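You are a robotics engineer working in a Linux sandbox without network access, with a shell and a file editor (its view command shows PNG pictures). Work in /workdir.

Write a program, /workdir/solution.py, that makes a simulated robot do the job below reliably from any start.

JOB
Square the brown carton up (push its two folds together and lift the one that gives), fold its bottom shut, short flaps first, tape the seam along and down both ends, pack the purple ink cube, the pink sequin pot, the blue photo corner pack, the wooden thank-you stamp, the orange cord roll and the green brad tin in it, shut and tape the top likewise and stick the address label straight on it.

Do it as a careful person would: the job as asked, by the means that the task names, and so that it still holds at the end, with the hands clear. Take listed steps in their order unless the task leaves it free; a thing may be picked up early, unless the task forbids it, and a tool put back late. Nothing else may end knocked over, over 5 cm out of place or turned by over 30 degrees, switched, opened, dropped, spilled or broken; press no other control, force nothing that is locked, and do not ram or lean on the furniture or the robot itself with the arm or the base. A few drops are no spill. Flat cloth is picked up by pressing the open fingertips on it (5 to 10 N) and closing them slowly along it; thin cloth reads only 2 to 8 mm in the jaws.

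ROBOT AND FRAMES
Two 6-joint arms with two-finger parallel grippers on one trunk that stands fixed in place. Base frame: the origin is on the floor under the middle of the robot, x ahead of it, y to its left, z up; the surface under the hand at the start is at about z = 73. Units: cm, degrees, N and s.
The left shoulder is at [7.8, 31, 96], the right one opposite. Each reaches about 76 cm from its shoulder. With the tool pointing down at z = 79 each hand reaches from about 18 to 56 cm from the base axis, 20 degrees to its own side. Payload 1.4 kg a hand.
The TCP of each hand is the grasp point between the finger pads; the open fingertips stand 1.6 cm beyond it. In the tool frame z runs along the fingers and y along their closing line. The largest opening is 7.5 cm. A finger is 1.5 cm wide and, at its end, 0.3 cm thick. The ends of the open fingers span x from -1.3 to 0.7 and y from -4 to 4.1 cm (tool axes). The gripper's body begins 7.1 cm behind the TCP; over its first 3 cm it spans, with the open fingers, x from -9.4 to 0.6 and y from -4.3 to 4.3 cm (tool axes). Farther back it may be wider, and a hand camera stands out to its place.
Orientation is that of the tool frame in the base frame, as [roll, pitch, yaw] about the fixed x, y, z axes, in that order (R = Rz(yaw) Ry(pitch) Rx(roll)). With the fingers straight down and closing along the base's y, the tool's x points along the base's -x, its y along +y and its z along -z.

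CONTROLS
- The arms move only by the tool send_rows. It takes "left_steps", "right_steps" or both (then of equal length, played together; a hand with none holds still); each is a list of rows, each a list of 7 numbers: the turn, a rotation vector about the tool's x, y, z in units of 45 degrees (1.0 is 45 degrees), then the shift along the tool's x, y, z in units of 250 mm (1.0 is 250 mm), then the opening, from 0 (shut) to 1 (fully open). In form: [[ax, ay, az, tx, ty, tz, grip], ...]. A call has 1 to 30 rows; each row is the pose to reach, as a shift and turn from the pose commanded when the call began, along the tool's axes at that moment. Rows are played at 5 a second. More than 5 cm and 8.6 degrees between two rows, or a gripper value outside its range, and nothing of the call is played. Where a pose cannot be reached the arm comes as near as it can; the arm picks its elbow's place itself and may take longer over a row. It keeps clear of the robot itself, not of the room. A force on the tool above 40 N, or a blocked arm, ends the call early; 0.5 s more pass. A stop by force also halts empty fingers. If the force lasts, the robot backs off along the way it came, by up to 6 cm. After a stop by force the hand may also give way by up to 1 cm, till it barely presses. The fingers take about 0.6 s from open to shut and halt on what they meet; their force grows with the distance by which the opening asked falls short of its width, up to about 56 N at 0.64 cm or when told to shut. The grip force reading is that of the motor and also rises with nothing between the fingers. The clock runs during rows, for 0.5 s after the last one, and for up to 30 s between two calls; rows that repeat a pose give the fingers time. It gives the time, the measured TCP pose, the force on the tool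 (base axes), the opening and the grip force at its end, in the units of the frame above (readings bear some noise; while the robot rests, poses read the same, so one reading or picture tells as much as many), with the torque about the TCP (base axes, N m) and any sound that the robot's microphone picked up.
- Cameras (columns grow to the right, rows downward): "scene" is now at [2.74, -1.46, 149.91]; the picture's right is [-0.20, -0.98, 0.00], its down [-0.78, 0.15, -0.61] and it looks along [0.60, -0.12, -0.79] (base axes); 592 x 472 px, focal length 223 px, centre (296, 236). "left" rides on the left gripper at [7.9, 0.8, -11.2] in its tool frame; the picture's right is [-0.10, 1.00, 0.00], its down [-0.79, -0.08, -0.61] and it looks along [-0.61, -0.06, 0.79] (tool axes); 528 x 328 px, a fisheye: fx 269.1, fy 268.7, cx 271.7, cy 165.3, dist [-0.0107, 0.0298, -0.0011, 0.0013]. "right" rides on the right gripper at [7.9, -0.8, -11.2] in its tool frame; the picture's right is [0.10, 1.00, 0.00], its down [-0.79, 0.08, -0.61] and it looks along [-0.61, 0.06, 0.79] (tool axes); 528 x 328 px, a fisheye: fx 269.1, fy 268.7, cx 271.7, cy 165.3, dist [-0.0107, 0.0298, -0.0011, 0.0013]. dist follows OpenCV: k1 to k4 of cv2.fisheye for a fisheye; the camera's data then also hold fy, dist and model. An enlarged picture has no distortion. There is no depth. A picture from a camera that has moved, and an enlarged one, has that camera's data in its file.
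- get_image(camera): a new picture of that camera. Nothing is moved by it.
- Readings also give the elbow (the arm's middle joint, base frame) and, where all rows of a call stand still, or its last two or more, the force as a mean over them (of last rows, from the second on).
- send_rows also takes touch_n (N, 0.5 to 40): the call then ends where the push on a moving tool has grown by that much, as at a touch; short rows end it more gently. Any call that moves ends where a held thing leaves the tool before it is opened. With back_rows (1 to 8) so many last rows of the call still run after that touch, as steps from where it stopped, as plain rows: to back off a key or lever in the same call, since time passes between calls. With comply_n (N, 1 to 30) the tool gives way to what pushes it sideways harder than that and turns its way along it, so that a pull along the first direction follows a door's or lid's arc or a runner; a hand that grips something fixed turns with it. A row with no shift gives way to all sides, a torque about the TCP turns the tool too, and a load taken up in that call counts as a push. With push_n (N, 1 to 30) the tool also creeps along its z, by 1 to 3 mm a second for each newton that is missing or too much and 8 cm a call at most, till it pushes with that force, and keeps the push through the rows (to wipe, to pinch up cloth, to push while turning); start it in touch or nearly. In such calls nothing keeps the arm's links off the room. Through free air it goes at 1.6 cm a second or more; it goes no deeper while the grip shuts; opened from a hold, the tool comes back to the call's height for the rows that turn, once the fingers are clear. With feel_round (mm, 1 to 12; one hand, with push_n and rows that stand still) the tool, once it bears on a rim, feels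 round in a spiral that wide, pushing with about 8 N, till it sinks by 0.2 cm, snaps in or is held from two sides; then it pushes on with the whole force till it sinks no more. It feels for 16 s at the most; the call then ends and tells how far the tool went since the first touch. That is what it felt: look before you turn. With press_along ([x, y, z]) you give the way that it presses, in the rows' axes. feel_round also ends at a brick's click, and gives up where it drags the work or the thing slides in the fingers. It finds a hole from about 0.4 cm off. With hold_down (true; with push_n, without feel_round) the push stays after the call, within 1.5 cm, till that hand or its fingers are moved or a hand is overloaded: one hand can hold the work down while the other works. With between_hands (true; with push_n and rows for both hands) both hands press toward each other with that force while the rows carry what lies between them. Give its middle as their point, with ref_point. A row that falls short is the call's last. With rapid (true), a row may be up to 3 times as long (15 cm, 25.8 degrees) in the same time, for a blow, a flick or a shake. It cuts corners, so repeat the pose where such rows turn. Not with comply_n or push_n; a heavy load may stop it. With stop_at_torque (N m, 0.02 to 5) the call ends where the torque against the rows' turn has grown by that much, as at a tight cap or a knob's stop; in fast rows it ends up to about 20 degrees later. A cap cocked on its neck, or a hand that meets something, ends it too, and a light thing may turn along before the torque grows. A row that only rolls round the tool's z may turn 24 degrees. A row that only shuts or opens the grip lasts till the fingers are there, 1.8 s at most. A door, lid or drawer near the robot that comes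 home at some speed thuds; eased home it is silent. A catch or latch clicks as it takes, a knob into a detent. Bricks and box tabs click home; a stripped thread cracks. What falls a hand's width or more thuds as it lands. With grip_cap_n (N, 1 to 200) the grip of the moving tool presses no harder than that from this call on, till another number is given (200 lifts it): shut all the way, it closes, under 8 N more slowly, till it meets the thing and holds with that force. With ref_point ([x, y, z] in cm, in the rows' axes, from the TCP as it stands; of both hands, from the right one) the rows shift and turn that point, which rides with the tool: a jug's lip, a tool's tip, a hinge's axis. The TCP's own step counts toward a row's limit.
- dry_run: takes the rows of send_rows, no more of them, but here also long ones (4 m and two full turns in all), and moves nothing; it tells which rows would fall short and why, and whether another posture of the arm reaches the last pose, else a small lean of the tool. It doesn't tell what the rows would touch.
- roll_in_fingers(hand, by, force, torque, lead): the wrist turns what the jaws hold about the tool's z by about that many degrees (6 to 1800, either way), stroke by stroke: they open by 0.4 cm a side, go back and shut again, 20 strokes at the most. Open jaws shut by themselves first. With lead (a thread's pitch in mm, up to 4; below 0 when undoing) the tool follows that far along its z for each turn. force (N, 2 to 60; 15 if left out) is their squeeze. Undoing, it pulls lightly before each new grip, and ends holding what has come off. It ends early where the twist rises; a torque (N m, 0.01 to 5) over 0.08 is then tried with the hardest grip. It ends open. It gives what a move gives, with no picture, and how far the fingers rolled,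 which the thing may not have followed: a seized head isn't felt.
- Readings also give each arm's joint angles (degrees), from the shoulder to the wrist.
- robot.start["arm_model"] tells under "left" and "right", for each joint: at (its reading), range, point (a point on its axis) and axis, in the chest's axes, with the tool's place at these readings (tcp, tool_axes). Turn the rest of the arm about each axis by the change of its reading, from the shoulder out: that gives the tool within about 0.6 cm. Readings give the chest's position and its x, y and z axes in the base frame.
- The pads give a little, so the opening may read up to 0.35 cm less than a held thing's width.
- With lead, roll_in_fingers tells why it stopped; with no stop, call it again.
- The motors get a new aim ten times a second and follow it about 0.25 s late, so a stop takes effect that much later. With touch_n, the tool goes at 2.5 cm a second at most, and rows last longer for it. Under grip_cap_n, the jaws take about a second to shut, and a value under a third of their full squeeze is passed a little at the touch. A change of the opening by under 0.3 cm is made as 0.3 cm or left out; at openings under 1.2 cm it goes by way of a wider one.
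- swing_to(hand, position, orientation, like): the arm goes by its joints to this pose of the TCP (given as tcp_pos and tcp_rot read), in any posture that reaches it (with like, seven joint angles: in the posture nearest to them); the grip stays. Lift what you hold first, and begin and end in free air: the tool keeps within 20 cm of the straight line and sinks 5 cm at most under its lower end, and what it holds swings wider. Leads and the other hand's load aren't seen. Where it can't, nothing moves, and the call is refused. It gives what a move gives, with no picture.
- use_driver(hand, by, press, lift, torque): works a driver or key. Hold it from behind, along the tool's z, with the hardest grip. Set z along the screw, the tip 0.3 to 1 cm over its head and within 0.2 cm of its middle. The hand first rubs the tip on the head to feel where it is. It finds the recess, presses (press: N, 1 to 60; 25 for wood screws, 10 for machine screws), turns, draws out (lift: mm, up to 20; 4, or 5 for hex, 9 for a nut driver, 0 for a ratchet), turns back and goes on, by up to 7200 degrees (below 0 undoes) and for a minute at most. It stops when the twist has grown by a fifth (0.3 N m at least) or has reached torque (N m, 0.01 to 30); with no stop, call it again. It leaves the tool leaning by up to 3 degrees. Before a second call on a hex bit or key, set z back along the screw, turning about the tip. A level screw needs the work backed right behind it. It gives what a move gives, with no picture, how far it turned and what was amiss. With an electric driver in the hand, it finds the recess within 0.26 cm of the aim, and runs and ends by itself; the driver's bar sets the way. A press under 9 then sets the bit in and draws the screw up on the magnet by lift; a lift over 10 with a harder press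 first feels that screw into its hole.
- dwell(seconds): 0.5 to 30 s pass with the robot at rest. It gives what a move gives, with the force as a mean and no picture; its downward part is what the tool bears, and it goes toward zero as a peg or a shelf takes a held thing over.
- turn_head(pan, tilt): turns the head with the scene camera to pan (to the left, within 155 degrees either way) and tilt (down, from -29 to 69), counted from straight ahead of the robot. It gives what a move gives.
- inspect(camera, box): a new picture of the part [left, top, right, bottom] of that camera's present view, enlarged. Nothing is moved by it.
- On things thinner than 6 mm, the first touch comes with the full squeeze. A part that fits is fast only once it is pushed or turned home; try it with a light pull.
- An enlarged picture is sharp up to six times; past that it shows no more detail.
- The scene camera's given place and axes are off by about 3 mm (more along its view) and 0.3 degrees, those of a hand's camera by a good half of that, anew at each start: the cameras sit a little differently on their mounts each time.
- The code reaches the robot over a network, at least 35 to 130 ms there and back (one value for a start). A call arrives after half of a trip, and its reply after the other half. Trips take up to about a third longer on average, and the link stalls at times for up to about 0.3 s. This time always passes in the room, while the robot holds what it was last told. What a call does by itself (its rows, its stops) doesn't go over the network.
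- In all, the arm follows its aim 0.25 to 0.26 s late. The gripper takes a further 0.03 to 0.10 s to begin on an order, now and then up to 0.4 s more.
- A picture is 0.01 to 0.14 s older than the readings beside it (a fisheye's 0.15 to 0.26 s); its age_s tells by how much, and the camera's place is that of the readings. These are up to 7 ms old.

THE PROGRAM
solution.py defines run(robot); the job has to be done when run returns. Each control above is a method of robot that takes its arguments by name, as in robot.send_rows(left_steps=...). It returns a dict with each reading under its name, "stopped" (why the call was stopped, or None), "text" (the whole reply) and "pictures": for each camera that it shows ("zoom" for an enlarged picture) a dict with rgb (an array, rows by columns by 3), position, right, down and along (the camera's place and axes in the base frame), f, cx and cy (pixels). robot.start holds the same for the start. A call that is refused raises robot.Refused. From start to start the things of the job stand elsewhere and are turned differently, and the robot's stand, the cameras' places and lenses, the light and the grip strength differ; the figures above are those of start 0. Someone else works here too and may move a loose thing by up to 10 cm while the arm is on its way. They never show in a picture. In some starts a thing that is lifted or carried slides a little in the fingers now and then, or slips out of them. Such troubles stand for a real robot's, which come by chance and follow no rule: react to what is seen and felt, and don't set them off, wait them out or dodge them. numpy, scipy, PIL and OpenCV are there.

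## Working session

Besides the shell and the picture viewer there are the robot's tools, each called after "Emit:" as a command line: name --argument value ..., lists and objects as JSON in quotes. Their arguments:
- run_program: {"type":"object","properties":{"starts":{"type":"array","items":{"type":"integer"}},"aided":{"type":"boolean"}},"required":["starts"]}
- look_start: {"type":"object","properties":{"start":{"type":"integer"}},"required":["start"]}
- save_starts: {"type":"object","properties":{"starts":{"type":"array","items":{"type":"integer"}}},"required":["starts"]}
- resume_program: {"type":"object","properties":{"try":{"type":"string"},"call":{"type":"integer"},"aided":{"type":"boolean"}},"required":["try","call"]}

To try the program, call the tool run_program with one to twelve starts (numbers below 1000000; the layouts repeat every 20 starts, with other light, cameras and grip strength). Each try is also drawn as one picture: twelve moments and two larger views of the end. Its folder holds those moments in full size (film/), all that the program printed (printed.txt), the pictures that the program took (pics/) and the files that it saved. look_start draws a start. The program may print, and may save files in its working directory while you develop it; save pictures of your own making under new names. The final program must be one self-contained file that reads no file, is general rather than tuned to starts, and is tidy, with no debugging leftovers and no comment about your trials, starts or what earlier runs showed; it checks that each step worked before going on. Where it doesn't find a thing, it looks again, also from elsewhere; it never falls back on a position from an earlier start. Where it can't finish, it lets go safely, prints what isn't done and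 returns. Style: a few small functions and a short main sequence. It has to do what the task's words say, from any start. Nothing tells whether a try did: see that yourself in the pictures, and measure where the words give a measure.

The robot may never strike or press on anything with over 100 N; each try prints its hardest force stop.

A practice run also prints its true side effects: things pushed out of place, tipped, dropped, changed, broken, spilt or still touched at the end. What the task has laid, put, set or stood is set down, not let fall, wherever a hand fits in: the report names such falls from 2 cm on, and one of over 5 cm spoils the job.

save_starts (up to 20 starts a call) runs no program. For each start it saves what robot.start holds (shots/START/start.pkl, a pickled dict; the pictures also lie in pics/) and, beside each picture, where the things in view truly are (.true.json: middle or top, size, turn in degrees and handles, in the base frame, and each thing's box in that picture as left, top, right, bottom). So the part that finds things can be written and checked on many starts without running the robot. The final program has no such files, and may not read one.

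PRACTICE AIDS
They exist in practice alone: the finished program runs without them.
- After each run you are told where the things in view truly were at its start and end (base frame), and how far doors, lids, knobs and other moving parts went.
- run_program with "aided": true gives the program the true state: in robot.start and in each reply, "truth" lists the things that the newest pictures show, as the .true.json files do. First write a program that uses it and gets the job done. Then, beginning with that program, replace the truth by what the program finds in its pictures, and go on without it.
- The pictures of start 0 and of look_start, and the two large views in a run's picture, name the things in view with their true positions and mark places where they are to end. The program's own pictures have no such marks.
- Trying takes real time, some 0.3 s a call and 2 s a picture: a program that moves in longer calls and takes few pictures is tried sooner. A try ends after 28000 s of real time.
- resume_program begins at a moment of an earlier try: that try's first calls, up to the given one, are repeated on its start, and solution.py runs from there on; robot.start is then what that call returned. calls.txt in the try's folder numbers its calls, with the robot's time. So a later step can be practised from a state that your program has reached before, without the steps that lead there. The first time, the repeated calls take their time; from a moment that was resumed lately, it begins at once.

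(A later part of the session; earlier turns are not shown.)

```bash
cd /workdir && cat tape.py
```

```text
from job import *


# ---------------------------------------------------------------- the tape gun

WORKING_GRIP, GRIP_PLACE = rot(Y, -18) @ DOWN @ rot(Z, 180), vec(-5.2, -1.7, 2.7)
GUN_PARTS = ((3.7, .85, 5.8), (13.5, -4.5, 2.8), (-10, -1.7, 1.8), (-14, -1.7, 1.8))
FIRST_TILT, FAR_TILT = 12, -44


def in_hand(point, grip=WORKING_GRIP):
    """A point of the gun in the frame of the tool that holds it."""
    return grip.T @ (point - GRIP_PLACE)


def at_gun(gun, grip):
    """The right hand's poses above the handle of a lying gun and round it."""
    origin, axes = gun
    return [(origin + axes @ (GRIP_PLACE - back * grip @ Z), axes @ grip) for back in (6, 0)]


def take_gun(job, grip, lean=0):
    """Take the gun by its handle, close to the roll, and lift it; whether it is in the hand."""
    arms = job.arms
    above, down = at_gun(job.room.gun, rot(X, lean) @ grip)
    job.travel("right", above, .8)
    arms.settle({"right": above})
    if arms.shift(1.5, right=down[0] - above[0], touch_n=15):
        arms.jaws(right=0)
    note("gun", arms.opening("right"), arms.force("right"), thing("tape gun"), job.room.gun[0], heading(job.room.gun[1] @ X))
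    if arms.holds("right") and arms.opening("right") < 2.7 and arms.shift(1, right=4 * Z) and arms.shift(1.5, right=4 * Z):
        job.gun_grip, job.room.gun_there = grip, False
        arms.load["right"] = [(*in_hand(vec(x, y, 2.85), grip), radius) for x, y, radius in GUN_PARTS]
        return True
    arms.jaws(right=.8)
    arms.shift(right=5 * Z)
    job.park("right")
    return False


def lay_gun(job, place):
    """Put the gun down at this place, if it is still in the hand."""
    arms = job.arms
    above, (p, axes) = at_gun(place, job.gun_grip)
    if arms.holds("right"):
        job.travel("right", (p + 8 * Z, axes), 0)
    if arms.holds("right"):
        arms.play({"right": [(p + 4.5 * Z, axes)]}, 1.5)
        arms.play({"right": [(p, axes)]}, .5, touch_n=15)
        arms.jaws(right=.7)
        arms.play({"right": [above]}, 1.5)
        job.room.gun = place
    job.room.gun_there, arms.load["right"] = True, ()
    job.park("right")


def move_gun(job, goal):
    """Bring the gun to the goal from wherever it lies; if the wrist does not turn that far, by way of the gun's stand."""
    places = [goal] + [(job.gun_stand[0], rot(Z, yaw)) for yaw in range(-150, 181, 30)]
    grips = [(pitch, 0) for pitch in range(12, 43, 6)] + [(pitch, 180) for pitch in range(-42, 19, 6)]

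    def poses(place, grip, lean):
        return at_gun(job.room.gun, tool(0, lean, *grip)) + at_gun(places[place], tool(0, 0, *grip))

    def cost(place, grip, lean):
        return (place and 100 + turn_between(places[place][1], goal[1]) / 3) + abs(grip[0] - 18) / 3 + grip[1] / 20 + 2 * abs(lean)

    for _ in range(8):
        origin, axes = job.locate_gun()
        if np.linalg.norm(origin - goal[0]) < 2.5 and turn_between(axes, goal[1]) < 8:
            return
        place, grip, lean = easiest("right", (range(len(places)), grips, range(-30, 31, 10)), poses, .8, job.blocks()[:1] + job.carton.blocks(), cost)
        if take_gun(job, tool(0, 0, *grip), lean):
            lay_gun(job, places[place])
    raise Failed("the tape gun does not get to its place")


def find_stand(job):
    """A free place where the wrist can take the gun by the working grip."""
    things = [job.room.card, *job.taping_place(LYING).blocks(), *job.carton.blocks()]

    def gun(x, y, yaw):
        return vec(job.room.edge + x, y, TABLE), rot(Z, yaw)

    def poses(*place):
        return at_gun(gun(*place), WORKING_GRIP) + at_gun(gun(*place), tool(pitch=24))

    def crowding(*place):
        origin, axes = gun(*place)
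        parts = np.array(GUN_PARTS)
        return max(0, 9 - clearance(origin + parts * (1, 1, 0) @ axes.T + 3 * Z, parts[:, 2], things)) * 8 + abs(place[1] + 64)

    return gun(*easiest("right", (range(8, 21, 3), range(-68, -47, 2), range(25, 61, 5)), poses, .8, BODY, crowding))


# ---------------------------------------------------------------- taping

def hover(job, pose, grip):
    """Bring the left hand to this pose from above; how far its command then lies off."""
    arms = job.arms
    job.travel("left", (pose[0] + 2 * Z, pose[1]), grip)
    arms.play({"left": [pose]}, 1.5)
    arms.settle({"left": pose})
    return arms.aim["left"][0] - pose[0]


def press_top(job, p, axes, force, push=0):
    """Press the left fingertips on the carton's top in this pose, with a push that grows until the force is felt."""
    arms, carton = job.arms, job.carton
    for _ in range(8):
        arms.play({"left": [braced("left", p, axes, (-push * Z, CORNER))]}, 1)
        note("press", push, (arms.point("left", CORNER) - carton.at(0, 0, carton.top)) @ carton.axes, arms.force("left"), brief())
        if abs(arms.force("left")[2] - force) < 2:
            break
        push += np.clip(.7 * (force - arms.force("left")[2]), -5, 7)


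def release(job, by):
    arms = job.arms
    p, axes = arms.pose("left")
    arms.play({"left": [(p + Z, axes), (p + by, axes)]}, 1.5)


def hold_seam(job):
    """Set a left fingertip on each long flap, bring them down together and hold them shut."""
    arms, carton = job.arms, job.carton

    def poses(y, lean, angles=(0, 90)):
        return [placed(carton.at(0, y, carton.top + 5.8 * cos(angle)), tool(carton.yaw, -lean, 0, 90), CORNER) for angle in angles]

    best = easiest("left", ((5.5, 7), range(34, 63, 4)), poses, 1, job.room.blocks(), lambda y, lean: y * 3 + lean / 4)
    sag = hover(job, poses(*best)[0], 1)
    job.confirm()
    for angle, push in ((45, 0), (55, 2), (63, 5), (72, 8), (81, 10), (90, 12)):
        (p, axes), = poses(*best, [angle])
        arms.play({"left": [braced("left", p + sag, axes, (-push * Z, CORNER))]}, 1)
        arms.jaws(left=(WIDE + CARD - 11.6 * sin(angle)) / 7.5)
        note(angle, (arms.point("left", CORNER) - carton.at(0, 0, carton.top)) @ carton.axes, arms.force("left"), arms.opening("left"), brief())
    press_top(job, p + sag, axes, 23, push)
    if not -2 < arms.point("left", CORNER)[2] - TABLE - carton.top < 1:
        raise Failed("the long flaps do not lie flat")


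def gun_pose(carton, y, z, tilt, roller=in_hand(ROLLER)):
    """The right hand's pose for the roller's middle at y and z over the seam, the gun's nose tilted ahead."""
    axes = carton.axes @ rot(X, tilt) @ np.column_stack([-Z, -Y, -X]) @ WORKING_GRIP
    return placed(carton.at(0, y, carton.top + z), axes, roller)


def steady(job):
    """Hold the carton down by its far flap, beside the way that the right arm takes to the left end."""
    carton = job.carton
    way = [gun_pose(carton, *station) for station in
           ((-2, 1.25, FIRST_TILT), (4, 1.25, -15), (10, 1.25, FAR_TILT), (14, 2, FAR_TILT), (12.6, -5, FAR_TILT), (12.6, -5, -24), (15.6, 4, -38))]
    blocks = job.blocks() + [carton.box((-3, -11, 0), (3, 14, 30))] + arm_blocks("right", way, spare=4)

    def poses(y, azimuth, elevation, roll):
        pose = placed(carton.at(5.5, y, carton.top + .2), tool(azimuth, 0, 90 - elevation, roll), TIP)
        return [pose, braced("left", *pose, (-20 * Z, CORNER))]

    options = (3, 6, 8.5), range(-140, -49, 10), range(20, 61, 8), range(-180, 180, 30)
    best = easiest("left", options, poses, 0, blocks, lambda y, azimuth, elevation, roll: -elevation / 5 + y / 3, room=2)
    p, axes = poses(*best)[0]
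    press_top(job, p + hover(job, (p + 1.3 * Z, axes), 0), axes, 22)


class Roller:
    """The gun's roller, led along the seam with a chosen force, which the soft arm's stretch provides."""

    def __init__(self, job):
        self.job, self.arms = job, job.arms
        self.at, self.sag, self.rips = in_hand(ROLLER), np.zeros(3), 0

    def look(self):
        """See whether the gun has slid in the fingers, as far as that shows across the line of sight."""
        p, axes = self.arms.pose("right")
        gun_axes, roller = axes @ WORKING_GRIP.T, p + axes @ self.at
        picture = self.job.eye.look(corners(roller + gun_axes @ (vec(7, -1, 2.85) - ROLLER), (11, 9, 6), gun_axes))
        origin, gun_axes = find_held_gun(picture, roller - gun_axes @ ROLLER, gun_axes)
        slid, sight = origin + gun_axes @ ROLLER - roller, unit(roller - picture["position"])
        self.at = self.at + (slid - sight * (slid @ sight)) @ axes
        seen_gun(self, picture, p + axes @ self.at - gun_axes @ ROLLER, gun_axes)

    def feel(self, y, z, tilt, push, slack=0):
        """Press the roller on the carton, and take the place where it comes to rest for that of the carton's face."""
        way = unit(vec(0, *push))
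        for _ in range(3):
            beyond = self.go(y, z, tilt, push) @ way
            beyond -= np.clip(beyond, -slack, 0)
            self.at = self.at - beyond * self.job.carton.axes @ way @ self.arms.pose("right")[1]
            if beyond < .6:
                return
            if beyond > 2.5:
                break
        raise Failed("the roller does not meet the carton")

    def go(self, y, z, tilt, push=(0, 0), drag=(0, 0)):
        """Go to y and z over the seam; how far from there the roller came to rest, in the carton's axes."""
        arms, carton = self.arms, self.job.carton
        p, axes = gun_pose(carton, y, z, tilt, self.at)
        push, drag = carton.axes @ vec(0, *push), carton.axes @ vec(0, *drag)
        pose = braced("right", p + self.sag, axes, (push + drag, self.at), (4.2 * Z, in_hand(vec(2, .3, 2.85))))
        if not arms.play({"right": [pose]}, 1.2, 5) or not arms.holds("right"):
            raise Failed("the tape gun was stopped or lost")
        error = arms.point("right", self.at) - p - axes @ self.at
        across = push * (error @ push) / max(push @ push, 1e-6)
        if np.linalg.norm(across) < 1.5:
            self.sag = self.sag - np.clip(.6 * (error - across), -.5, .5)
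        self.rips += arms.heard("rip")
        note(round(y, 1), round(z, 1), "err", error @ carton.axes, "true", true_roller(self), "F", ((arms.force("right") + 4.2 * Z) @ carton.axes).round(), *extra(arms.reading), brief()[:32])
        return error @ carton.axes


def tape_seam(job):
    """Run the gun up the right end, along the seam and down the left end, and cut the tape."""
    roller, end = Roller(job), LONG / 2 + CARD + ROLLER_RADIUS
    job.travel("right", gun_pose(job.carton, -14.5, 3, FIRST_TILT), 0)
    roller.go(-15, 2, FIRST_TILT)
    roller.look()
    for y, push in ((-15, 0), (-14, 0), (-end, 2)):
        roller.go(y, -4.8, FIRST_TILT, (push, 0))
    roller.feel(-end, -4.8, FIRST_TILT, (5, 0))
    for z in np.arange(-4.8, -.4, .8):
        roller.go(-end, z, FIRST_TILT, (6, 0))
    job.first_end += roller.rips
    if job.first_end < 2:
        roller.go(-15, z, FIRST_TILT)
        raise Failed("the tape does not take on the carton's end")
    for y, z, push in ((-end, 0, (2, 0)), (-end, 2.8, (0, 0)), (-9.8, 2.8, (0, 0)), (-9.8, 1.25, (0, -3))):
        roller.go(y, z, FIRST_TILT, push, (.7, 0))
    roller.feel(-9.8, 1.25, FIRST_TILT, (0, -7), .7)
    for y in np.arange(-8.6, -1, 1.4):
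        roller.go(y, 1.25, FIRST_TILT, (0, -7), (1.5, 0))
    job.carton = job.carton.folded(SHUT)
    release(job, job.carton.axes @ vec(0, 6, 5))
    steady(job)
    for y in np.arange(-.6, 10.5, 1.2):
        roller.go(y, 1.25, np.interp(y, (-2, 10), (FIRST_TILT, FAR_TILT)), (0, -7), (1.5, 0))
    for y, z, push in ((10.8, 1.25, (0, -2)), (11.5, 2.2, (0, 0)), (14, 2, (0, 0)), (14, -.7, (0, 0)), (end, -.7, (-3, 0)), (end, -.7, (-6, 0))):
        roller.go(y, z, FAR_TILT, push)
    for z in np.arange(-1.4, -5.1, -.7):
        roller.go(end, z, FAR_TILT, (-6, 0))
    for tilt in range(FAR_TILT + 4, -20, 4):
        roller.go(end, z, tilt, (-6, 0))
        if job.arms.heard("snap"):
            break
    for y, z in ((end + .5, z), (end + 3, z), (end + 3, 4)):
        roller.go(y, z, FAR_TILT + 6)
    release(job, job.carton.axes @ vec(3, 3, 4))


def seam_is_taped(job):
    """Whether tape shows all along the seam and down the end that faces the head."""
    carton = job.carton
    picture = job.eye.look(corners(carton.at(0, 0, carton.top), (12, 14, 5), carton.axes))
    line = [(y, 0) for y in np.arange(-10, 10.1)] + [(LONG / 2 + CARD, z) for z in (-1.3, -2.2, -3.1)]
    warmth = sample(shades(picture)[1], project(picture, np.array([[carton.at(x, y, carton.top + z) for x in (0, -5, 5)] for y, z in line])))
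    note("tape seen", (warmth[:, 0] - warmth[:, 1:].mean(1)) * 10)
    return (warmth[:, 0] - warmth[:, 1:].mean(1) > .25).all()
```

```bash
cd /workdir && cat core.py && cat aid.py
```

```text
import collections
import contextlib
import itertools

import cv2
import numpy as np
from scipy import ndimage, optimize
from scipy.spatial.transform import Rotation

X, Y, Z = np.eye(3)
TABLE = 73.0
HANDS = ("left", "right")
SIDE = {"left": 1, "right": -1}


class Failed(Exception):
    """A step of the job did not work."""


# ---------------------------------------------------------------- geometry

def vec(*values):
    return np.array(values, float)


def unit(v):
    return v / np.linalg.norm(v, axis=-1, keepdims=True)


def rot(axis, degrees):
    return Rotation.from_rotvec(np.multiply.outer(np.radians(degrees), axis)).as_matrix()


def turn_between(a, b):
    return np.degrees(Rotation.from_matrix(a.T @ b).magnitude())


def sin(degrees):
    return np.sin(np.radians(degrees))


def cos(degrees):
    return np.cos(np.radians(degrees))


def heading(v):
    return np.degrees(np.arctan2(v[..., 1], v[..., 0]))


def wrap(degrees, period=360):
    return (degrees + period / 2) % period - period / 2


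DOWN = rot(Y, 180)


def tool(yaw=0, lean=0, pitch=0, roll=0):
    """Fingers down, rolled, their tips pitched ahead and leant to the left, all turned by yaw."""
    return rot(Z, yaw) @ rot(X, lean) @ rot(Y, -pitch) @ DOWN @ rot(Z, roll)


# ---------------------------------------------------------------- the arms' model

LIMITS = vec((-148, 173), (-88, 118), (2, 175), (-88, 88), (2, 178), (-118, 118))
STIFFNESS = vec(250, 250, 250, 12.5, 12.5, 10)
UPPER_ARM, FOREARM, WRIST_LINK, WRIST = 26.4, 25.224, 7.4, vec(-4.4, 0, -16.63)
TRIM = {hand: np.zeros(9) for hand in HANDS}  # what each arm's readings lack: six joint angles and a shift
AS_READ = np.zeros(9)
PARK = {"left": vec(-10, -35, 120, 75, 90, 0), "right": vec(-65, -20, 110, 70, 90, 0)}


def forward(hand, q, trim=None):
    """Tool position and axes, and points along the arm, for arrays of joint angles."""
    s, trim = -SIDE[hand], TRIM[hand] if trim is None else trim
    q1, q2, q3, q4, q5, q6 = np.moveaxis((q + trim[:6])[..., None], -2, 0)
    out, across = cos(q1) * X + sin(s * q1) * Y, cos(q1) * Y - sin(s * q1) * X

    def rising(angle):
        return cos(angle) * out + sin(angle) * Z

    shoulder = vec(6, -30 * s, 96) + trim[6:] + 2 * out
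    elbow = shoulder + UPPER_ARM * rising(90 - q2)
    joint = elbow + FOREARM * rising(103.76 - q2 - q3)
    link, up = rising(90 - q2 - q3 - q4), rising(180 - q2 - q3 - q4)
    wrist = joint + WRIST_LINK * link
    z = sin(q5) * link + s * cos(q5) * across
    x = np.cross(up, z) * sin(s * q6) - up * cos(q6)
    axes = np.stack([x, np.cross(z, x), z], -1)
    back = elbow + 5 * rising(180 - q2 - q3)
    arm = [wrist, wrist + 5.5 * up, joint, (joint + wrist + 5 * up) / 2, (elbow + back) / 2]
    arm += [joint + (back - joint) * t for t in (.25, .5, .75)]
    return wrist - axes @ WRIST, axes, np.stack(arm, -2)


def inverse(hand, p, axes, trim=None):
    """Joint angles for arrays of tool poses, and the degrees left to the nearest limit."""
    s, trim = -SIDE[hand], TRIM[hand] if trim is None else trim
    w = p + axes @ WRIST - vec(6, -30 * s, 96) - trim[6:]
    out = unit(w * (1, 1, 0))
    x, y, z = np.moveaxis(axes, -1, 0)
    pitch = np.degrees(np.arctan2(-z[..., 2], (z * out).sum(-1)))
    up = sin(pitch)[..., None] * out + cos(pitch)[..., None] * Z
    r = (w * out).sum(-1) - 2 - WRIST_LINK * cos(pitch)
    h = w[..., 2] + WRIST_LINK * sin(pitch)
    d = np.hypot(r, h)
    bend = np.arccos(np.clip((d * d + UPPER_ARM ** 2 - FOREARM ** 2) / (2 * d * UPPER_ARM), -1, 1))
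    q2 = 90 - np.degrees(np.arctan2(h, r) + bend)
    q3 = 103.76 - q2 - np.degrees(np.arctan2(h - UPPER_ARM * cos(q2), r - UPPER_ARM * sin(q2)))
    q5 = np.degrees(np.arccos(np.clip(s * (z * np.cross(Z, out)).sum(-1), -1, 1)))
    q6 = np.degrees(np.arctan2(s * (y * up).sum(-1), -(x * up).sum(-1)))
    q = np.stack([s * heading(w), q2, q3, wrap(pitch - q2 - q3 + 90), q5, q6], -1) - trim[:6]
    margin = np.minimum(q - LIMITS[:, 0], LIMITS[:, 1] - q).min(-1)
    return q, np.minimum(margin, (51.2 - d) * 10)


def retrimmed(hand, pose, old, new):
    """A tool pose that holds for the old trim, as it is for the new one."""
    q = inverse(hand, *pose[:2], old)[0]
    before, after = forward(hand, q, old), forward(hand, q, new)
    return pose[0] + after[0] - before[0], after[1] @ before[1].T @ pose[1]


def braced(hand, p, axes, *loads):
    """The pose to command so that the soft arm stays at (p, axes) while it exerts (force, tool point) loads."""
    q = inverse(hand, p, axes)[0]
    places, frames, _ = forward(hand, q + np.degrees(1e-4) * np.eye(6))
    torque = sum((places + frames @ at - p - axes @ at) @ force for force, at in loads) * 100
    return forward(hand, np.clip(q + np.degrees(torque / STIFFNESS), LIMITS[:, 0] + .5, LIMITS[:, 1] - .5))[:2]


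def balls(hand, q, grip, extra=()):
    """The arm and the hand, without the fingertips, as balls: their middles and radii."""
    p, axes, arm = forward(hand, q)
    parts = [(-4.4, 0, -10, 3.1), (-4.4, 0, -13, 3.1), (-8.2, 0, -9.3, 1.7), (8, 0, -11.7, 2), (3.5, 0, -11.7, 1)]
    parts += [(x, y, -7, 1.3) for x in (-8.4, -4.4, -.6) for y in (-3.1, 0, 3.1)]
    for s, (x, z, radius) in itertools.product((1, -1), ((-8.3, -5.8, 1.3), (-.7, -5.8, 1.3), (-4.6, -3.6, .9), (-.4, -3.3, .9))):
        parts.append((x, s * (grip * 3.75 + radius), z, radius))
    parts = np.array(parts + list(extra))
    middles = p[..., None, :] + np.einsum("...ij,kj->...ki", axes, parts[:, :3])
    return np.concatenate([middles, arm], -2), np.concatenate([parts[:, 3], (3.3, 4.2, 4.5, 4, 6, 4, 4.2, 4.5)])


def block(middle, half, axes=np.eye(3), rounding=0.0):
    return np.asarray(middle, float), np.asarray(half, float), axes, rounding


BODY = [block((0, 0, 83.5), (17.2, 45, 5)), block((0, 0, 120), (0, 0, 40), rounding=3.5),
        block((6, 30, 92), (0, 0, 5), rounding=6), block((6, -30, 92), (0, 0, 5), rounding=6)]


def arm_blocks(hand, poses, extra=(), spare=3.0):
    """The room that an arm claims from the other one in these poses."""
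    return [block(middle, (0, 0, 0), rounding=radius + spare) for pose in poses
            for middle, radius in zip(*balls(hand, inverse(hand, *pose)[0], .4, extra))]


def clearance(middles, radii, blocks):
    """The least gap between the balls and the blocks."""
    points, gap = np.array(middles.reshape(-1, 3).T, np.float32, order="C"), np.inf
    for middle, half, axes, rounding in blocks:
        d = np.abs(np.float32(axes.T) @ points - np.float32(middle @ axes)[:, None]) - np.float32(half)[:, None]
        gap = np.minimum(gap, np.sqrt((np.maximum(d, 0) ** 2).sum(0)) + np.minimum(d.max(0), 0) - np.float32(rounding))
    return (gap.reshape(middles.shape[:-1]) - radii).min(-1)


def hardship(hand, paths, grip, blocks, extra=(), room=1.5):
    """For each list of poses, how near it comes to the joints' limits or to the blocks: 0 if not at all."""
    q, margin = inverse(hand, *(np.array([[pose[i] for pose in path] for path in paths]) for i in (0, 1)))
    margin, gap = margin.min(-1), clearance(*balls(hand, q, grip, extra), blocks).min(-1)
    LAST["margin"], LAST["gap"] = margin, gap
    return (np.maximum(0, 15 - margin) * 2 + np.maximum(0, 4 - margin) * 50
            + np.maximum(0, room - gap) * 30 + np.maximum(0, .4 - gap) * 200)


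def easiest(hand, options, poses, grip, blocks, cost=lambda *option: 0, extra=(), room=1.5):
    """Of all combinations of options, the one whose poses(...) keep best within reach and clear of the blocks."""
    options = list(itertools.product(*options))
    scores = hardship(hand, [poses(*option) for option in options], grip, blocks, extra, room)
    best = int(np.argmin(scores + [cost(*option) for option in options]))
    note("easiest", hand, options[best], "margin", LAST["margin"][best].round(), "gap", LAST["gap"][best].round(1))
    return options[best]


def free_way(hand, start, goal, grip, blocks, extra, seed):
    """Joint angles from start to goal, by way of the posture that keeps the way short and clear."""
    extra = list(extra) + [(-.3, s * grip * 3.75, .6, 1.2) for s in (1, -1)]
    random = np.random.default_rng(seed)
    vias = start + (goal - start) * random.uniform(.1, .9, (240, 1))
    vias += random.normal(size=(240, 6)) * (25, 30, 30, 25, 15, 15) * np.linspace(0, 1.3, 240)[:, None]
    vias = np.clip(vias, LIMITS[:, 0] + (0, 30, 25, 3, 10, 3), LIMITS[:, 1] - (0, 0, 20, 3, 10, 3))[:, None]
    t = np.linspace(0, 1, 13)[1:, None]
    ways = np.concatenate([start + (vias - start) * t, vias + (goal - vias) * t], 1)
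    middles, radii = balls(hand, ways, grip, extra)
    length = np.linalg.norm(np.diff(middles[..., [0, -9], :], axis=1), axis=-1).sum((1, 2))
    lack = np.maximum(0, 4 - clearance(middles, radii, blocks))
    cramped = np.maximum(0, 24 - np.linalg.norm(middles[..., -8, :2] - (6, 30 * SIDE[hand]), axis=-1)).max(1)
    cramped += np.maximum(0, 3 - inverse(hand, *forward(hand, ways)[:2])[1]).max(1)
    best = int(np.argmin(length / 2 + (lack ** 2).sum(1) * 3 + lack.max(1) * 30 + cramped * 10))
    if lack[best].max() > 3: note("TIGHT way", hand, 4 - lack[best].max(), lack[best].argmax())
    return ways[best]


# ---------------------------------------------------------------- moving

class Arms:
    """The robot, with the pose and the grip that each hand was last told."""

    def __init__(self, robot):
        self.robot, self.reading = robot, robot.start
        self.aim = {hand: self.pose(hand) for hand in HANDS}
        self.grip = {hand: min(1.0, self.opening(hand) / 7.5) for hand in HANDS}
        self.load = dict.fromkeys(HANDS, ())

    def call(self, name, **arguments):
        try:
            reply = getattr(self.robot, name)(**arguments)
        except self.robot.Refused as refusal:
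            raise Failed(f"the robot refused a call: {refusal}")
        if "left_tcp_pos" in reply:
            self.reading = reply
        return reply

    def read_pose(self, hand):
        axes = Rotation.from_euler("xyz", self.reading[hand + "_tcp_rot"], degrees=True).as_matrix()
        return np.array(self.reading[hand + "_tcp_pos"], float), axes

    def pose(self, hand):
        return retrimmed(hand, self.read_pose(hand), AS_READ, TRIM[hand])

    def point(self, hand, at):
        p, axes = self.pose(hand)
        return p + axes @ at

    def force(self, hand):
        return np.array(self.reading[hand + "_contact_force"], float)

    def opening(self, hand):
        return self.reading[hand + "_opening"]

    def holds(self, hand):
        return self.grip[hand] == 0 and self.opening(hand) > 1.7

    def heard(self, sound):
        return sum(line.count(sound) for line in self.reading["text"].splitlines() if line.startswith("heard"))

    def play(self, paths, step=3.0, turn=7.0, **options):
        """Take the hands together through their lists of poses (position, axes[, grip]); False if stopped."""
        count = max(len(path) for path in paths.values())
        rows = {hand: [(*self.aim[hand], self.grip[hand])] for hand in paths}
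        for i in range(count):
            legs = {hand: (rows[hand][-1], path[min(i, len(path) - 1)]) for hand, path in paths.items()}
            parts = max(max(np.linalg.norm(b[0] - a[0]) / step, turn_between(a[1], b[1]) / turn) for a, b in legs.values())
            parts = max(1, int(np.ceil(parts)))
            for hand, (a, b) in legs.items():
                swing = Rotation.from_matrix(a[1].T @ b[1]).as_rotvec()
                for t in np.arange(1, parts + 1) / parts:
                    axes = a[1] @ Rotation.from_rotvec(swing * t).as_matrix()
                    rows[hand].append((a[0] + (b[0] - a[0]) * t, axes, b[2] if len(b) > 2 else a[2]))
        check_rows(rows)
        for first in range(1, len(next(iter(rows.values()))), 30):
            steps = {}
            for hand in paths:
                chunk = rows[hand][first - 1:first + 30]
                (p0, axes0, _), *told = [(*retrimmed(hand, row, TRIM[hand], AS_READ), row[2]) for row in chunk]
                steps[hand + "_steps"] = [
                    [*(Rotation.from_matrix(axes0.T @ axes).as_rotvec(degrees=True) / 45).tolist(),
                     *(axes0.T @ (p - p0) / 25).tolist(), float(grip)] for p, axes, grip in told]
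                self.aim[hand], self.grip[hand] = chunk[-1][:2], chunk[-1][2]
            reply = self.call("send_rows", **steps, **options)
            if reply["stopped"] or "out of reach" in reply["text"]:
                note("STOPPED", reply["stopped"] or re.findall(".*out of reach.*", reply["text"]))
                before, self.aim = self.aim, {hand: self.pose(hand) for hand in HANDS}
                for hand in set(HANDS) - set(paths):
                    if np.linalg.norm(before[hand][0] - self.aim[hand][0]) > 1:
                        self.play({hand: [before[hand]]}, 1)
                return False
        return True

    def shift(self, step=3.0, **given):
        shifts = {hand: given.pop(hand) for hand in HANDS if hand in given}
        return self.play({hand: [(self.aim[hand][0] + by, self.aim[hand][1])] for hand, by in shifts.items()}, step, **given)

    def jaws(self, **grips):
        return self.play({hand: [(*self.aim[hand], grip)] * 3 for hand, grip in grips.items()})

    def travel(self, hand, goal, grip, blocks):
        """Bring a hand through free air, round the blocks and the other arm, to its goal pose."""
        other, = set(HANDS) - {hand}
        if inverse(hand, *goal)[1] < -4:
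            raise Failed(f"the {hand} hand does not reach there")
        blocks = blocks + arm_blocks(other, [self.pose(other)], self.load[other])
        for seed in range(3):
            ends = inverse(hand, *self.aim[hand])[0], inverse(hand, *goal)[0]
            way = free_way(hand, *ends, max(grip, self.grip[hand]), blocks, self.load[hand], seed)
            if self.play({hand: [(*pose, grip) for pose in zip(*forward(hand, way)[:2])]}, 4.3, 7.4):
                return
        raise Failed("an arm does not get through")

    def settle(self, goals, tolerance=.12):
        """Correct the commands for sag and friction until the hands read as at their goals (position, axes)."""
        for _ in range(3):
            errors = {hand: goal[0] - self.pose(hand)[0] for hand, goal in goals.items()}
            errors = {hand: error for hand, error in errors.items() if np.linalg.norm(error) > tolerance}
            if errors:
                self.shift(**{hand: np.clip(error * .8, -1, 1) for hand, error in errors.items()})

    def track(self, goals, at, offsets):
        """Move to the goals plus the offsets, and add to these what the tools' points `at` still fall short."""
        moved = self.play({hand: [(p + offsets[hand], axes)] for hand, (p, axes) in goals.items()}, 1.5)
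        for hand, (p, axes) in goals.items():
            offsets[hand] = offsets[hand] + np.clip(.8 * (p + axes @ at[hand] - self.point(hand, at[hand])), -.8, .8)
        return moved

    def touch_down(self, hand, at, reach=3.0):
        """Lower the hand until the tool's point `at` no longer follows; the height that it then reads."""
        start, free = self.point(hand, at)[2], self.force(hand)[2]
        for depth in np.arange(.3, reach, .3):
            before = self.point(hand, at)[2]
            self.shift(**{hand: -.3 * Z})
            height, push = self.point(hand, at)[2], self.force(hand)[2] - free
            note("touch", hand[0], round(depth, 1), round(before - height, 2), round(height, 2), self.force(hand))
            if push > 7 or push > 2.5 and before - height < .1 and height > start - depth + .2:
                return height
        raise Failed("a hand did not find the surface under it")
from core import *
import glob, os, re, json, pickle, time
T0=time.time(); SPENT={}
np.set_printoptions(precision=2, suppress=True, linewidth=170)
CALLS=[0]
def note(*a):
    with open('log.txt','a') as f: print(f'[{CALLS[0]}]', *[(np.round(x,1) if isinstance(x,(float,np.ndarray)) else x) for x in a],file=f)
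def check_rows(rows):
    for h,r in rows.items():
        q,m=inverse(h,np.array([x[0] for x in r]),np.array([x[1] for x in r]))
        if m[1:].min()<.4: note('REACH',h,m.argmin(),len(m),r[m.argmin()][0],q[m.argmin()].round())
_call=Arms.call
TRUTH={}
AIMS={}; LAST={}
def _c(self,name,**k):
    t=time.time(); r=_call(self,name,**k); CALLS[0]+=1; SPENT[name]=SPENT.get(name,0)+time.time()-t
    if r.get('stopped') or 'out of reach' in r.get('text',''): AIMS[CALLS[0]]=({h:self.pose(h) for h in HANDS},dict(self.grip))
    else: AIMS[CALLS[0]]=(dict(self.aim),dict(self.grip))
    j=LAST.get('job')
    if j and hasattr(j,'carton'): c=j.carton; AIMS[CALLS[0]]+=(pickle.dumps(((*c.foot[:2],c.yaw,c.stance,c.flaps,c.skew),j.room.__dict__,self.load,{k:v for k,v in j.__dict__.items() if k not in('arms','eye','room','carton')})),dict(TRIM))
    if j and hasattr(j,'carton') and not os.path.exists('whole.pkl'): pickle.dump(j.eye.whole,open('whole.pkl','wb'))
    if name!='send_rows' or CALLS[0]%5==0: pickle.dump(AIMS,open('aims.pkl','wb'))
    snd=[l for l in r.get('text','').splitlines() if l.startswith('heard') and 'rip' not in l]
    if snd: note('SOUND',*snd)
    if r.get('truth'): TRUTH.update({t['name']:t for t in r['truth']}); TRUTH['_now']={t['name']:t for t in r['truth']}
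    return r
Arms.call=_c
def start_no(): return int(re.findall(r'start(\d+)',os.getcwd())[-1])
def state(tag=''):
    s=[]
    for k,t in TRUTH.get('_now',{}).items():
        if 'carton' in k:
            n=''.join(w[0] for w in k.split()[2:]) or 'C'
            if n=='i': pass
            elif 'now' in t:
                if abs(t['now'])>1.5 and n not in('bw','rw','lw'): s.append(f"{n}={t['now']:.0f}")
            else: s.append(f"C{t['centre']} yaw{t['yaw']:.0f} tilt{t['tilt']}")
    note(tag,' '.join(s),'w',wall_angle())
def show(arms,tag,*hands,at=np.zeros(3)):
    for h in hands or HANDS:
        p,R=arms.pose(h); pc,Rc=arms.aim[h]
        note(tag,h[0],arms.point(h,at),'err',p-pc,'rerr',Rotation.from_matrix(R@Rc.T).as_rotvec(degrees=True),'F',arms.force(h),'o',arms.opening(h))
def wall_angle():
    T=TRUTH.get('_now',{})
    for k in ('left','right'):
        if f'brown carton {k} wall' in T: return T[f'brown carton {k} wall']['now']
    return 180-T['brown carton back wall']['now'] if 'brown carton back wall' in T else 90.0
def extra(r):
    return [l for l in r['text'].split('\n') if not re.match(r'(time_s|left|right|chest|head pan|truth|stops so|\s*$|\s*[\[{])',l)]
def true_gun(t,guess):
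    c,h=vec(*t['centre']),vec(*t['handles'][0])
    def res(v):
        R=Rotation.from_rotvec(v).as_matrix()@guess
        return np.r_[(R@vec(-9.2,-1.7,0)-(h-c))*10,wrap(heading(R@X)-t['yaw'])*np.linalg.norm(R[:2,0])*2,np.degrees(np.arccos(R[2,2]))-t['tilt'],v*3]
    R=Rotation.from_rotvec(optimize.least_squares(res,np.zeros(3)).x).as_matrix()@guess
    return c-R@vec(0,0,2.9),R
STAGE=['']
def stage(name): STAGE[0]=name; note(f'==== {name} wall {time.time()-T0:.0f} cpu {time.process_time():.0f}')
```

```bash
cd /workdir && cat job.py
```

```text
from box import *


# ---------------------------------------------------------------- squaring the carton up

TIP = vec(-.25, 0, 1.6)
CORNER = vec(.5, 0, 1.6)
PAD = vec(.5, -3.75, 1.6)
FOLD_TIPS = {"left": CORNER, "right": PAD}


def placed(point, axes, at):
    """The tool pose that puts the tool's point `at` on this point."""
    return point - axes @ at, axes


def fold(angle, inward=0.0):
    """Where the right fold is, from the middle of the lowest wall, when the walls stand at this angle."""
    return vec(0, -LONG / 2 - (WIDE - inward) * cos(angle), CARD + (WIDE - inward) * sin(angle))


def left_of_fold(carton, x=0, lean=35, pitch=30):
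    return [placed(carton.at(x, y, 0), tool(carton.yaw, -lean, pitch), CORNER) for y in (12.3, 11)]


def stand_tips(job, goals):
    """Stand the fingertips on the table in these poses (position, axes, grip); the heights that they read there."""
    arms = job.arms
    for hand, (p, axes, grip) in goals.items():
        job.travel(hand, (p + 6 * Z, axes), grip)
    job.confirm()
    arms.play({hand: [(p + 1.3 * Z, axes)] for hand, (p, axes, _) in goals.items()}, 2)
    arms.settle({hand: (p + .9 * Z, axes) for hand, (p, axes, _) in goals.items()}, .25)
    return {hand: arms.touch_down(hand, FOLD_TIPS[hand]) for hand in goals}


def make_room(job):
    """Push the flat carton to the right, if the left hand cannot lean beside it."""
    arms, carton, blocks = job.arms, job.carton, job.room.blocks()

    def poses(lean, pitch, roll):
        return [placed(carton.at(0, y, z), tool(carton.yaw, -lean, pitch, roll), TIP) for y, z in ((12.4 + roll / 130, 0), (4, 0), (4, 4))]

    if hardship("left", [left_of_fold(carton)], 0, blocks, room=2)[0] > 0:
        start, end, _ = poses(*easiest("left", ((-8, 0, 8, 16), range(10, 61, 4), (0, 90)), poses, 0, blocks,
                                       lambda lean, pitch, roll: abs(lean - 8) + pitch / 5 + roll / 9))
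        stand_tips(job, {"left": (*start, 0)})
        for by in (.65 * Z, end[0] - start[0], 4 * Z):
            arms.shift(1, left=by)
        job.locate(Carton(*carton.at(0, -7.3, 0)[:2], carton.yaw, FLAT))


def take_folds(job):
    """Stand a fingertip beside each fold of the flat carton; the heights that they read on the table."""
    carton, blocks = job.carton, job.room.blocks()

    def left(*slant):
        return left_of_fold(carton, *slant)

    def right(x, lean, pitch):
        axes = tool(carton.yaw, lean, pitch)
        poses = [placed(carton.at(x, 0, 0) + carton.axes @ shift, axes, PAD) for shift in (-27.2 * Y, fold(14), fold(90), fold(145))]
        return poses + [braced("right", *poses[1], (19 * carton.axes @ Y, PAD))]

    places = 0, -2, 2, -3.5, 3.5
    first = easiest("left", (places, (35, 28), (20, 30, 40)), left, 0, blocks, lambda x, lean, pitch: abs(x) * 2 - lean + abs(pitch - 30) / 5)
    second = easiest("right", (places, (20, 16, 12), (20, 30, 40, 50)), right, 1, blocks, lambda x, lean, pitch: abs(x) * 2 - lean * 2 + pitch / 3)
    return stand_tips(job, {"left": (*left(*first)[0], 0), "right": (*right(*second)[0], 1)})


def meet_folds(job, heights):
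    """Bring the fingertips against the folds at these heights; the right hand's pose at the touch."""
    arms, along = job.arms, job.carton.axes @ Y

    def errors():
        return {hand: np.clip(heights[hand] - arms.point(hand, at)[2], -.5, 1) * Z for hand, at in FOLD_TIPS.items()}

    def lag():
        p, axes = arms.aim["right"]
        return (p + axes @ PAD - arms.point("right", PAD)) @ along

    for _ in range(3):
        arms.shift(**errors())
    arms.shift(.5, left=-1.3 * along, right=.4 * along + errors()["right"])
    arms.shift(left=errors()["left"] - .5 * Z, right=.7 * errors()["right"])
    free = lag()
    for _ in range(10):
        arms.shift(right=.4 * along + .7 * errors()["right"] * (lag() - free < .25))
        note("meet", lag() - free, arms.point("right", PAD)[2] - heights["right"], arms.force("right"), arms.force("left"))
        if lag() - free > .6:
            return arms.aim["right"][0] - (lag() - free) * along, arms.aim["right"][1]
    raise Failed("the fingers do not meet the folds")


def moved_with(pose, old, new):
    """A hand's pose after it has gone along with the carton from an old place to a new one."""
    turn = new.axes @ old.axes.T
    return new.foot + turn @ (pose[0] - old.foot), turn @ pose[1]


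def pushing(carton, touch, angle, force):
    """The right hand's pose that pushes on its fold when the walls stand at this angle."""
    return braced("right", touch[0] + carton.axes @ (fold(angle) - fold(2)), touch[1], (force * carton.axes @ Y, PAD))


def pop_open(job, touch):
    """Push the folds together while lifting the right one."""
    arms, carton = job.arms, job.carton
    path = [pushing(carton, touch, angle, np.interp(angle, (2, 6, 11, 17, 35, 55), (2, 7, 19, 19, 10, 6))) for angle in range(4, 65, 3)]
    for part in (path[:3], path[3:6], path[6:12], path[12:]):
        arms.play({"right": part}, 1.5, 3)
        note(wall_angle(), arms.force("right"), arms.force("left"), arms.point("right", PAD)[2])
    span = np.linalg.norm(arms.point("right", PAD) - arms.point("left", CORNER))
    note("span", span)
    if span > 34.5 or arms.force("right") @ carton.axes @ Y > -2:
        arms.play({"right": [pushing(carton, touch, angle, force) for angle, force in ((40, 2), (20, 3), (8, 3), (6, -1))]}, 1.5, 3)
        raise Failed("the carton does not open")


def carry_open(job, touch, goal):
    """Take the half open carton to the goal between the fingertips, raising its walls to past upright."""
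    arms, start = job.arms, job.carton
    arms.shift(1.5, left=2 * Z)
    foot, paths = arms.aim["left"], {"left": [], "right": []}
    for share in np.linspace(0, 1, 11)[1:]:
        place = start.toward(goal, min(1, share * 1.25))
        paths["left"].append(moved_with((foot[0] + share * Z, foot[1]), start, place))
        paths["right"].append(pushing(place, moved_with((touch[0] - .3 * share * Z, touch[1]), start, place), 64 + 34 * share, 6))
    arms.play(paths, 1.5, 3)
    show(arms, "98", "right", at=PAD); state()
    for _ in range(4):
        if arms.force("right")[2] < 5:
            arms.shift(right=-.25 * Z)
    show(arms, "press", "right", at=PAD); state()
    arms.shift(left=arms.aim["left"][1] @ vec(0, 0, -8) + 6 * Z)
    job.carton = goal
    job.park("left")


def lean_over(job, start, end):
    """With a fingertip bearing on the top of the lying carton, lean its walls from start to end and let them back."""
    arms, carton, step = job.arms, job.carton, 4.5
    axes, lowest = arms.aim["right"][1], arms.point("right", PAD)[2] - WIDE * (sin(start) - sin(end))
    way_back = []
    for angle in np.arange(start, end + 3 * step, step):
        wall = carton.axes @ vec(0, -cos(angle), sin(angle))
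        way_back.insert(0, (arms.aim["right"][0] + wall * (1 + abs(end - angle) / 40), axes))
        easing = np.clip((arms.force("right") @ wall - 7) / 25, -.2, .5)
        arms.shift(right=carton.axes @ (fold(angle + step) - fold(angle)) + easing * wall)
        note("lean", angle + step, wall_angle(), arms.force("right"), arms.point("right", PAD)[2] - lowest)
        if arms.point("right", PAD)[2] < lowest + .35 or angle > 115 and np.linalg.norm(arms.force("right")) > 12:
            break
    arms.call("dwell", seconds=30)
    state()
    arms.play({"right": way_back + [(way_back[-1][0] + 4 * Z, axes)]}, 1.5)


def square_up(job, goal):
    """Open the flat carton into a tube, and bend its creases so far that they spring back to square."""
    make_room(job)
    floor = take_folds(job)
    touch = meet_folds(job, {"left": floor["left"] + .2, "right": floor["right"] + (1, .85, 1.15)[job.tries % 3]})
    pop_open(job, touch)
    carry_open(job, touch, goal)
    lean_over(job, 95, 134)


# ---------------------------------------------------------------- turning the carton over

HEEL = vec(-1, 0, 1.6)
MIDDLE = {BOTTOM_UP: FLAP + HIGH / 2, LYING_TAPED: CARD + WIDE / 2, UPRIGHT: (CARD + HIGH) / 2}
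SQUEEZE = 9.0


def cone(spread, swing):
    """A tool that points to the right, but for a spread toward ahead (swing 0) or down (swing 90)."""
    slant = vec(cos(swing), 0, -sin(swing))
    z, x = sin(spread) * slant - cos(spread) * Y, cos(spread) * slant + sin(spread) * Y
    return np.column_stack([x, np.cross(z, x), z])


def stand_up(job, goal):
    """Pinch the upper flap of the carton's open end, lift it, and roll the carton onto its other end as goal."""
    arms, carton, blocks = job.arms, job.carton, job.room.blocks()
    height, depth = 1.5 * CARD + WIDE, MIDDLE[goal.stance] + HIGH / 2
    first = carton.at(-HIGH / 2, 0, height)
    rolling = [goal.at(*(rot(Y, tilt) @ vec(-depth, 0, height) - (WIDE / 2 + CARD) * X)) for tilt in (65, 72, 78, 84, 90)]
    top = TABLE + np.hypot(depth, height) + 1.3
    hinges = [first]
    for t, rise in ((.15, .4), (.3, .75), (.5, 1), (.75, 1), (1, .9)):
        hinges.append((first + (rolling[0] - first) * t) * (1, 1, 0) + Z * (first[2] + (top - first[2]) * rise))
    hinges += rolling
    yaws = np.interp(range(11), (0, 5), (carton.yaw, goal.yaw))

    def poses(spread, swing, y):
        swings = np.interp(range(11), (0, 2, 5, 6, 10), (swing, swing + 5, 76, 77, 86))
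        path = [placed(hinge + rot(Z, yaw) @ (rot(Y, angle) @ vec(-4.3, y, 0)), rot(Z, yaw) @ cone(spread, angle), TIP)
                for hinge, yaw, angle in zip(hinges, yaws, swings)]
        edge, slant = carton.at(-HIGH / 2 - FLAP, y, height + .7), carton.axes @ rot(Y, swing) @ X
        return [placed(edge + deep * slant, path[0][1], TIP) for deep in (-3, 3.2)] + path

    path = poses(*easiest("left", ((40, 50, 60, 70), (20, 28, 36), (0, 2.5, 5)), poses, .8, blocks,
                          lambda spread, swing, y: abs(spread - 50) / 5 + swing / 2 + y))
    job.travel("left", path[0], .8)
    arms.settle({"left": path[0]}, .3)
    sag = arms.aim["left"][0] - path[0][0]
    path = [(p + sag, axes) for p, axes in path]
    arms.play({"left": path[1:2]}, 1.5)
    arms.play({"left": [(*path[1], .4), (*path[2], .1), (*path[2], 0), (*path[2], 0)]}, 1)
    note(arms.opening("left")); state()
    for part in (path[3:5], path[5:8], path[8:9], path[9:]):
        arms.play({"left": part}, 1.5, 4)
        note(arms.force("left")); state()
    p, axes = path[-1]
    arms.play({"left": [(p, axes, .5), (p + goal.axes @ vec(-.8, 0, .6), axes, .9),
                        (p + goal.axes @ vec(-1, 1, 1.2), axes, .9), (p + goal.axes @ vec(-.8, 4, 6), axes, .9)]}, 1.5)
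    state()
    job.carton = goal


def quarter_turn(job, goal):
    """Take the taped carton between two fingertips, off its middle, so that it swings over as it is lifted."""
    arms, carton, blocks = job.arms, job.carton, job.room.blocks()
    spot = vec(-4.5, 0, -.2) if carton.stance == BOTTOM_UP else vec(-4, 0, -.2)
    start, end = carton.at(*spot + MIDDLE[carton.stance] * Z), goal.at(*rot(Y, 90) @ spot + MIDDLE[goal.stance] * Z)
    top = TABLE + np.hypot(start[2] - TABLE, end[2] - TABLE) + 1.8
    way = [start, start + 1.5 * Z, start * (1, 1, 0) + (top - 2) * Z]
    way += [(start + (end - 5 * goal.axes @ X - start) * t) * (1, 1, 0) + top * Z for t in (.2, .6, 1)]
    way += [end + goal.axes @ vec(x, 0, z) for x, z in ((-3, top - 2 - end[2]), (-1, 2), (-.4, 1), (0, .4), (0, -.2))]
    frames = rot(Z, np.interp(range(len(way)), (2, 5), (carton.yaw, goal.yaw)))

    def holding(hand, depth, lean, pitch):
        return [placed(p + axes @ Y * SIDE[hand] * (LONG / 2 + CARD - depth), axes @ tool(0, -SIDE[hand] * lean, pitch),
                       CORNER if pitch > 0 else HEEL) for p, axes in zip(way, frames)]

    slants = {hand: easiest(hand, ((45, 50, 55, 65), (-25, -12, 12, 25, 38, 50, 55, 60)),
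                            lambda *slant: holding(hand, 0, *slant) + holding(hand, -3, *slant)[::len(way) - 1],
                            0, blocks, lambda lean, pitch: abs(pitch) / 3 + abs(lean - 55) / 5) for hand in HANDS}

    def squeeze(depth, i, force):
        arms.play({hand: [braced(hand, *holding(hand, depth, *slants[hand])[i], (-SIDE[hand] * force * frames[i] @ Y, TIP))]
                   for hand in HANDS}, 1, 3)
        note(round(depth, 1), arms.force("left"), arms.force("right"), *[(arms.point(h, TIP) - way[i]) @ frames[i] for h in HANDS], brief(), *extra(arms.reading))
        return (arms.force("left") - arms.force("right")) @ frames[i] @ Y / 2

    for hand in HANDS:
        job.travel(hand, holding(hand, -3, *slants[hand])[0], 0)
    squeeze(-1.5, 0, 0)
    for depth in np.arange(0, 2.1, .4):
        if squeeze(depth, 0, 2) > 3:
            break
    for i in (0, *range(len(way))):
        push = squeeze(depth, i, SQUEEZE)
        if push < 3 or i > 7 and (arms.force("left") + arms.force("right"))[2] > 7:
            break
        depth += np.clip((SQUEEZE - push) / 15, -.3, .3)
    squeeze(depth, i, 0)
    squeeze(-3, i, 0)
    job.carton = goal


def slide(job, goal):
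    """Pinch a long flap, from above if it stands and from its end if it is ajar, and slide the carton to the goal."""
    arms, carton = job.arms, job.carton
    ajar = carton.flaps[0]
    places, grip = [carton.toward(goal, share) for share in (0, 0, .25, .5, .75, 1, 1)], .5 if ajar else .8

    def poses(side, lean, y, roll):
        flap = rot(Y, -side * ajar)
        pinch = vec(side * (WIDE + CARD) / 2, y, carton.rim) + flap @ Z * (5.6 if ajar else 4.5)
        axes = flap @ tool(0, -lean, 0, roll)
        back = -5 * axes @ Z if ajar else 6 * Z
        return [placed(place.at(*pinch + out * back), place.axes @ axes, TIP) for place, out in zip(places, (1, 0, 0, 0, 0, 0, 1))]

    options = ((-1, 1), (55, 65, 75), (8.8,), (90, -90)) if ajar else ((-1,), (20, 30, 40, 50), (0, 3, 6), (90,))
    path = poses(*easiest("left", options, poses, grip, job.room.blocks(), lambda side, lean, y, roll: lean / 5 + y))
    job.travel("left", path[0], grip)
    job.confirm()
    arms.settle({"left": path[0]}, .3)
    sag = arms.aim["left"][0] - path[0][0]
    path = [(p + sag, axes) for p, axes in path]
    arms.play({"left": path[1:2]}, 1.5)
    arms.play({"left": [(*path[1], grip) for grip in (.4, .3, .15, 0, 0)]})
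    note("pinch", arms.opening("left"), arms.force("left"), brief())
    arms.play({"left": path[2:-1]}, 1, 3)
    note("slid", arms.opening("left"), arms.force("left"), brief())
    arms.jaws(left=grip - .2)
    arms.play({"left": path[-1:]}, 1.5)
    job.carton = goal


# ---------------------------------------------------------------- shutting an end

def on_flap(hinge, outward, angle, radius):
    """A point on the outer face of a flap that is folded by this angle."""
    return hinge + (CARD * cos(angle) - radius * sin(angle)) * outward + (radius * cos(angle) + CARD * sin(angle)) * Z


def fold_short_flaps(job, goal):
    """Fold both short flaps in as far as they go and hold them there, so that they spring back to level."""
    arms, carton, blocks = job.arms, job.carton, job.room.blocks()
    rim = carton.rim
    long_flaps = [carton.box((s * 7.7 - .2, -11, 0), (s * 7.7 + .2, 11, rim + FLAP)) for s in (1, -1)]

    def arc(hand, pitch, angles=(-18, 90, 135)):
        outward = SIDE[hand] * carton.axes @ Y
        axes = tool(carton.yaw, -30 * SIDE[hand], pitch, 90 * SIDE[hand])
        return [placed(on_flap(carton.at(0, SIDE[hand] * LONG / 2, rim - CARD), outward, angle, 5.6), axes, TIP) for angle in angles]

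    pitch = {hand: easiest(hand, ((0, 4, 8, 12, 16),), lambda pitch: arc(hand, pitch), .6, blocks + long_flaps,
                           lambda pitch: pitch * 2, room=1)[0] for hand in HANDS}
    for hand in HANDS:
        job.travel(hand, arc(hand, pitch[hand], [-35])[0], .6)
    offsets = {hand: np.zeros(3) for hand in HANDS}
    for angle in (-20, -10, 0, 6, 12, 18, 24, 32, 40, 50, 60, 70, 80, 90, 100, 110, 118, 125, 130, 135, 140):
        arms.track({hand: arc(hand, pitch[hand], [angle])[0] for hand in HANDS}, dict.fromkeys(HANDS, TIP), offsets)
        if angle < 45 or angle in (90, 140): note(angle, *[arms.force(h) @ carton.axes for h in HANDS], *[offsets[h] @ carton.axes for h in HANDS], flaps_now())
        if max(np.linalg.norm(arms.force(hand)) for hand in HANDS) > 14:
            if angle < 120:
                raise Failed("the short flaps do not fold")
            break
    arms.call("dwell", seconds=20)
    arms.play({hand: arc(hand, pitch[hand], range(120, 29, -15)) for hand in HANDS}, 2)
    arms.shift(left=3 * Z, right=3 * Z)
    job.carton = goal


def fold_long_flaps(job, goal):
    """Fold both long flaps down together under the fingers' sloping sides, so that the carton does not slide, and hold them a while."""
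    arms, carton = job.arms, job.carton

    def pose(hand, angle, above, lean, pitch, roll):
        slope = min(26, 90 - angle)
        x = (WIDE + CARD) / 2 - FLAP * sin(angle) + 2.1 * cos(slope)
        z = carton.top + FLAP * cos(angle) - 2.1 * sin(slope) + above
        return placed(carton.at(SIDE[hand] * x, SIDE[hand] * 2, z), tool(carton.yaw, -SIDE[hand] * lean, pitch, roll + 180 * (hand == "left")), HEEL)

    slants = {hand: easiest(hand, ((48, 52, 56), range(0, 13, 4), (-6, -12, -18, -24)),
                            lambda *slant: [pose(hand, angle, above, *slant) for angle, above in ((-10, 2), (90, 0))],
                            0, job.room.blocks(), lambda lean, pitch, roll: lean / 2 + 4 * pitch + abs(roll + 12)) for hand in HANDS}

    def poses(angle, above=0):
        return {hand: pose(hand, angle, above, *slants[hand]) for hand in HANDS}

    for hand, above in poses(-10, 2.5).items():
        job.travel(hand, above, 0)
    job.confirm()
    tips, offsets = dict.fromkeys(HANDS, HEEL), dict.fromkeys(HANDS, np.zeros(3))
    arms.track(poses(-10, 1.3), tips, offsets)
    for angle in (-10, -4, 1, 6, 11, 16, 21, 27, 34, 41, 47, 53, 60, 68, 76, 83, 88, 90):
        before = dict(offsets)
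        arms.track(poses(angle), tips, offsets)
        for hand in HANDS * (angle > 55):
            flap = carton.axes @ vec(-SIDE[hand] * sin(angle), 0, cos(angle))
            excess = arms.force(hand) @ flap - np.interp(angle, (60, 90), (4, 2))
            outward = (offsets[hand] - before[hand]) @ flap
            offsets[hand] = offsets[hand] + flap * (min(max(outward, excess / 14), .5) - outward)
        note(angle, *[arms.force(h) @ carton.axes for h in HANDS], *[(arms.point(h, HEEL) - poses(angle)[h][0] - poses(angle)[h][1] @ HEEL) @ carton.axes for h in HANDS], brief())
        if max(np.linalg.norm(arms.force(hand)) for hand in HANDS) > 25:
            if angle < 75:
                raise Failed("the long flaps do not fold")
            break
    arms.call("dwell", seconds=20)
    for way_back in ((80, .5), (62, 1), (40, 2)):
        arms.play({hand: [back] for hand, back in poses(*way_back).items()}, 1.5)
        note("back", arms.force("left"), arms.force("right"), brief())
    job.carton = goal
```

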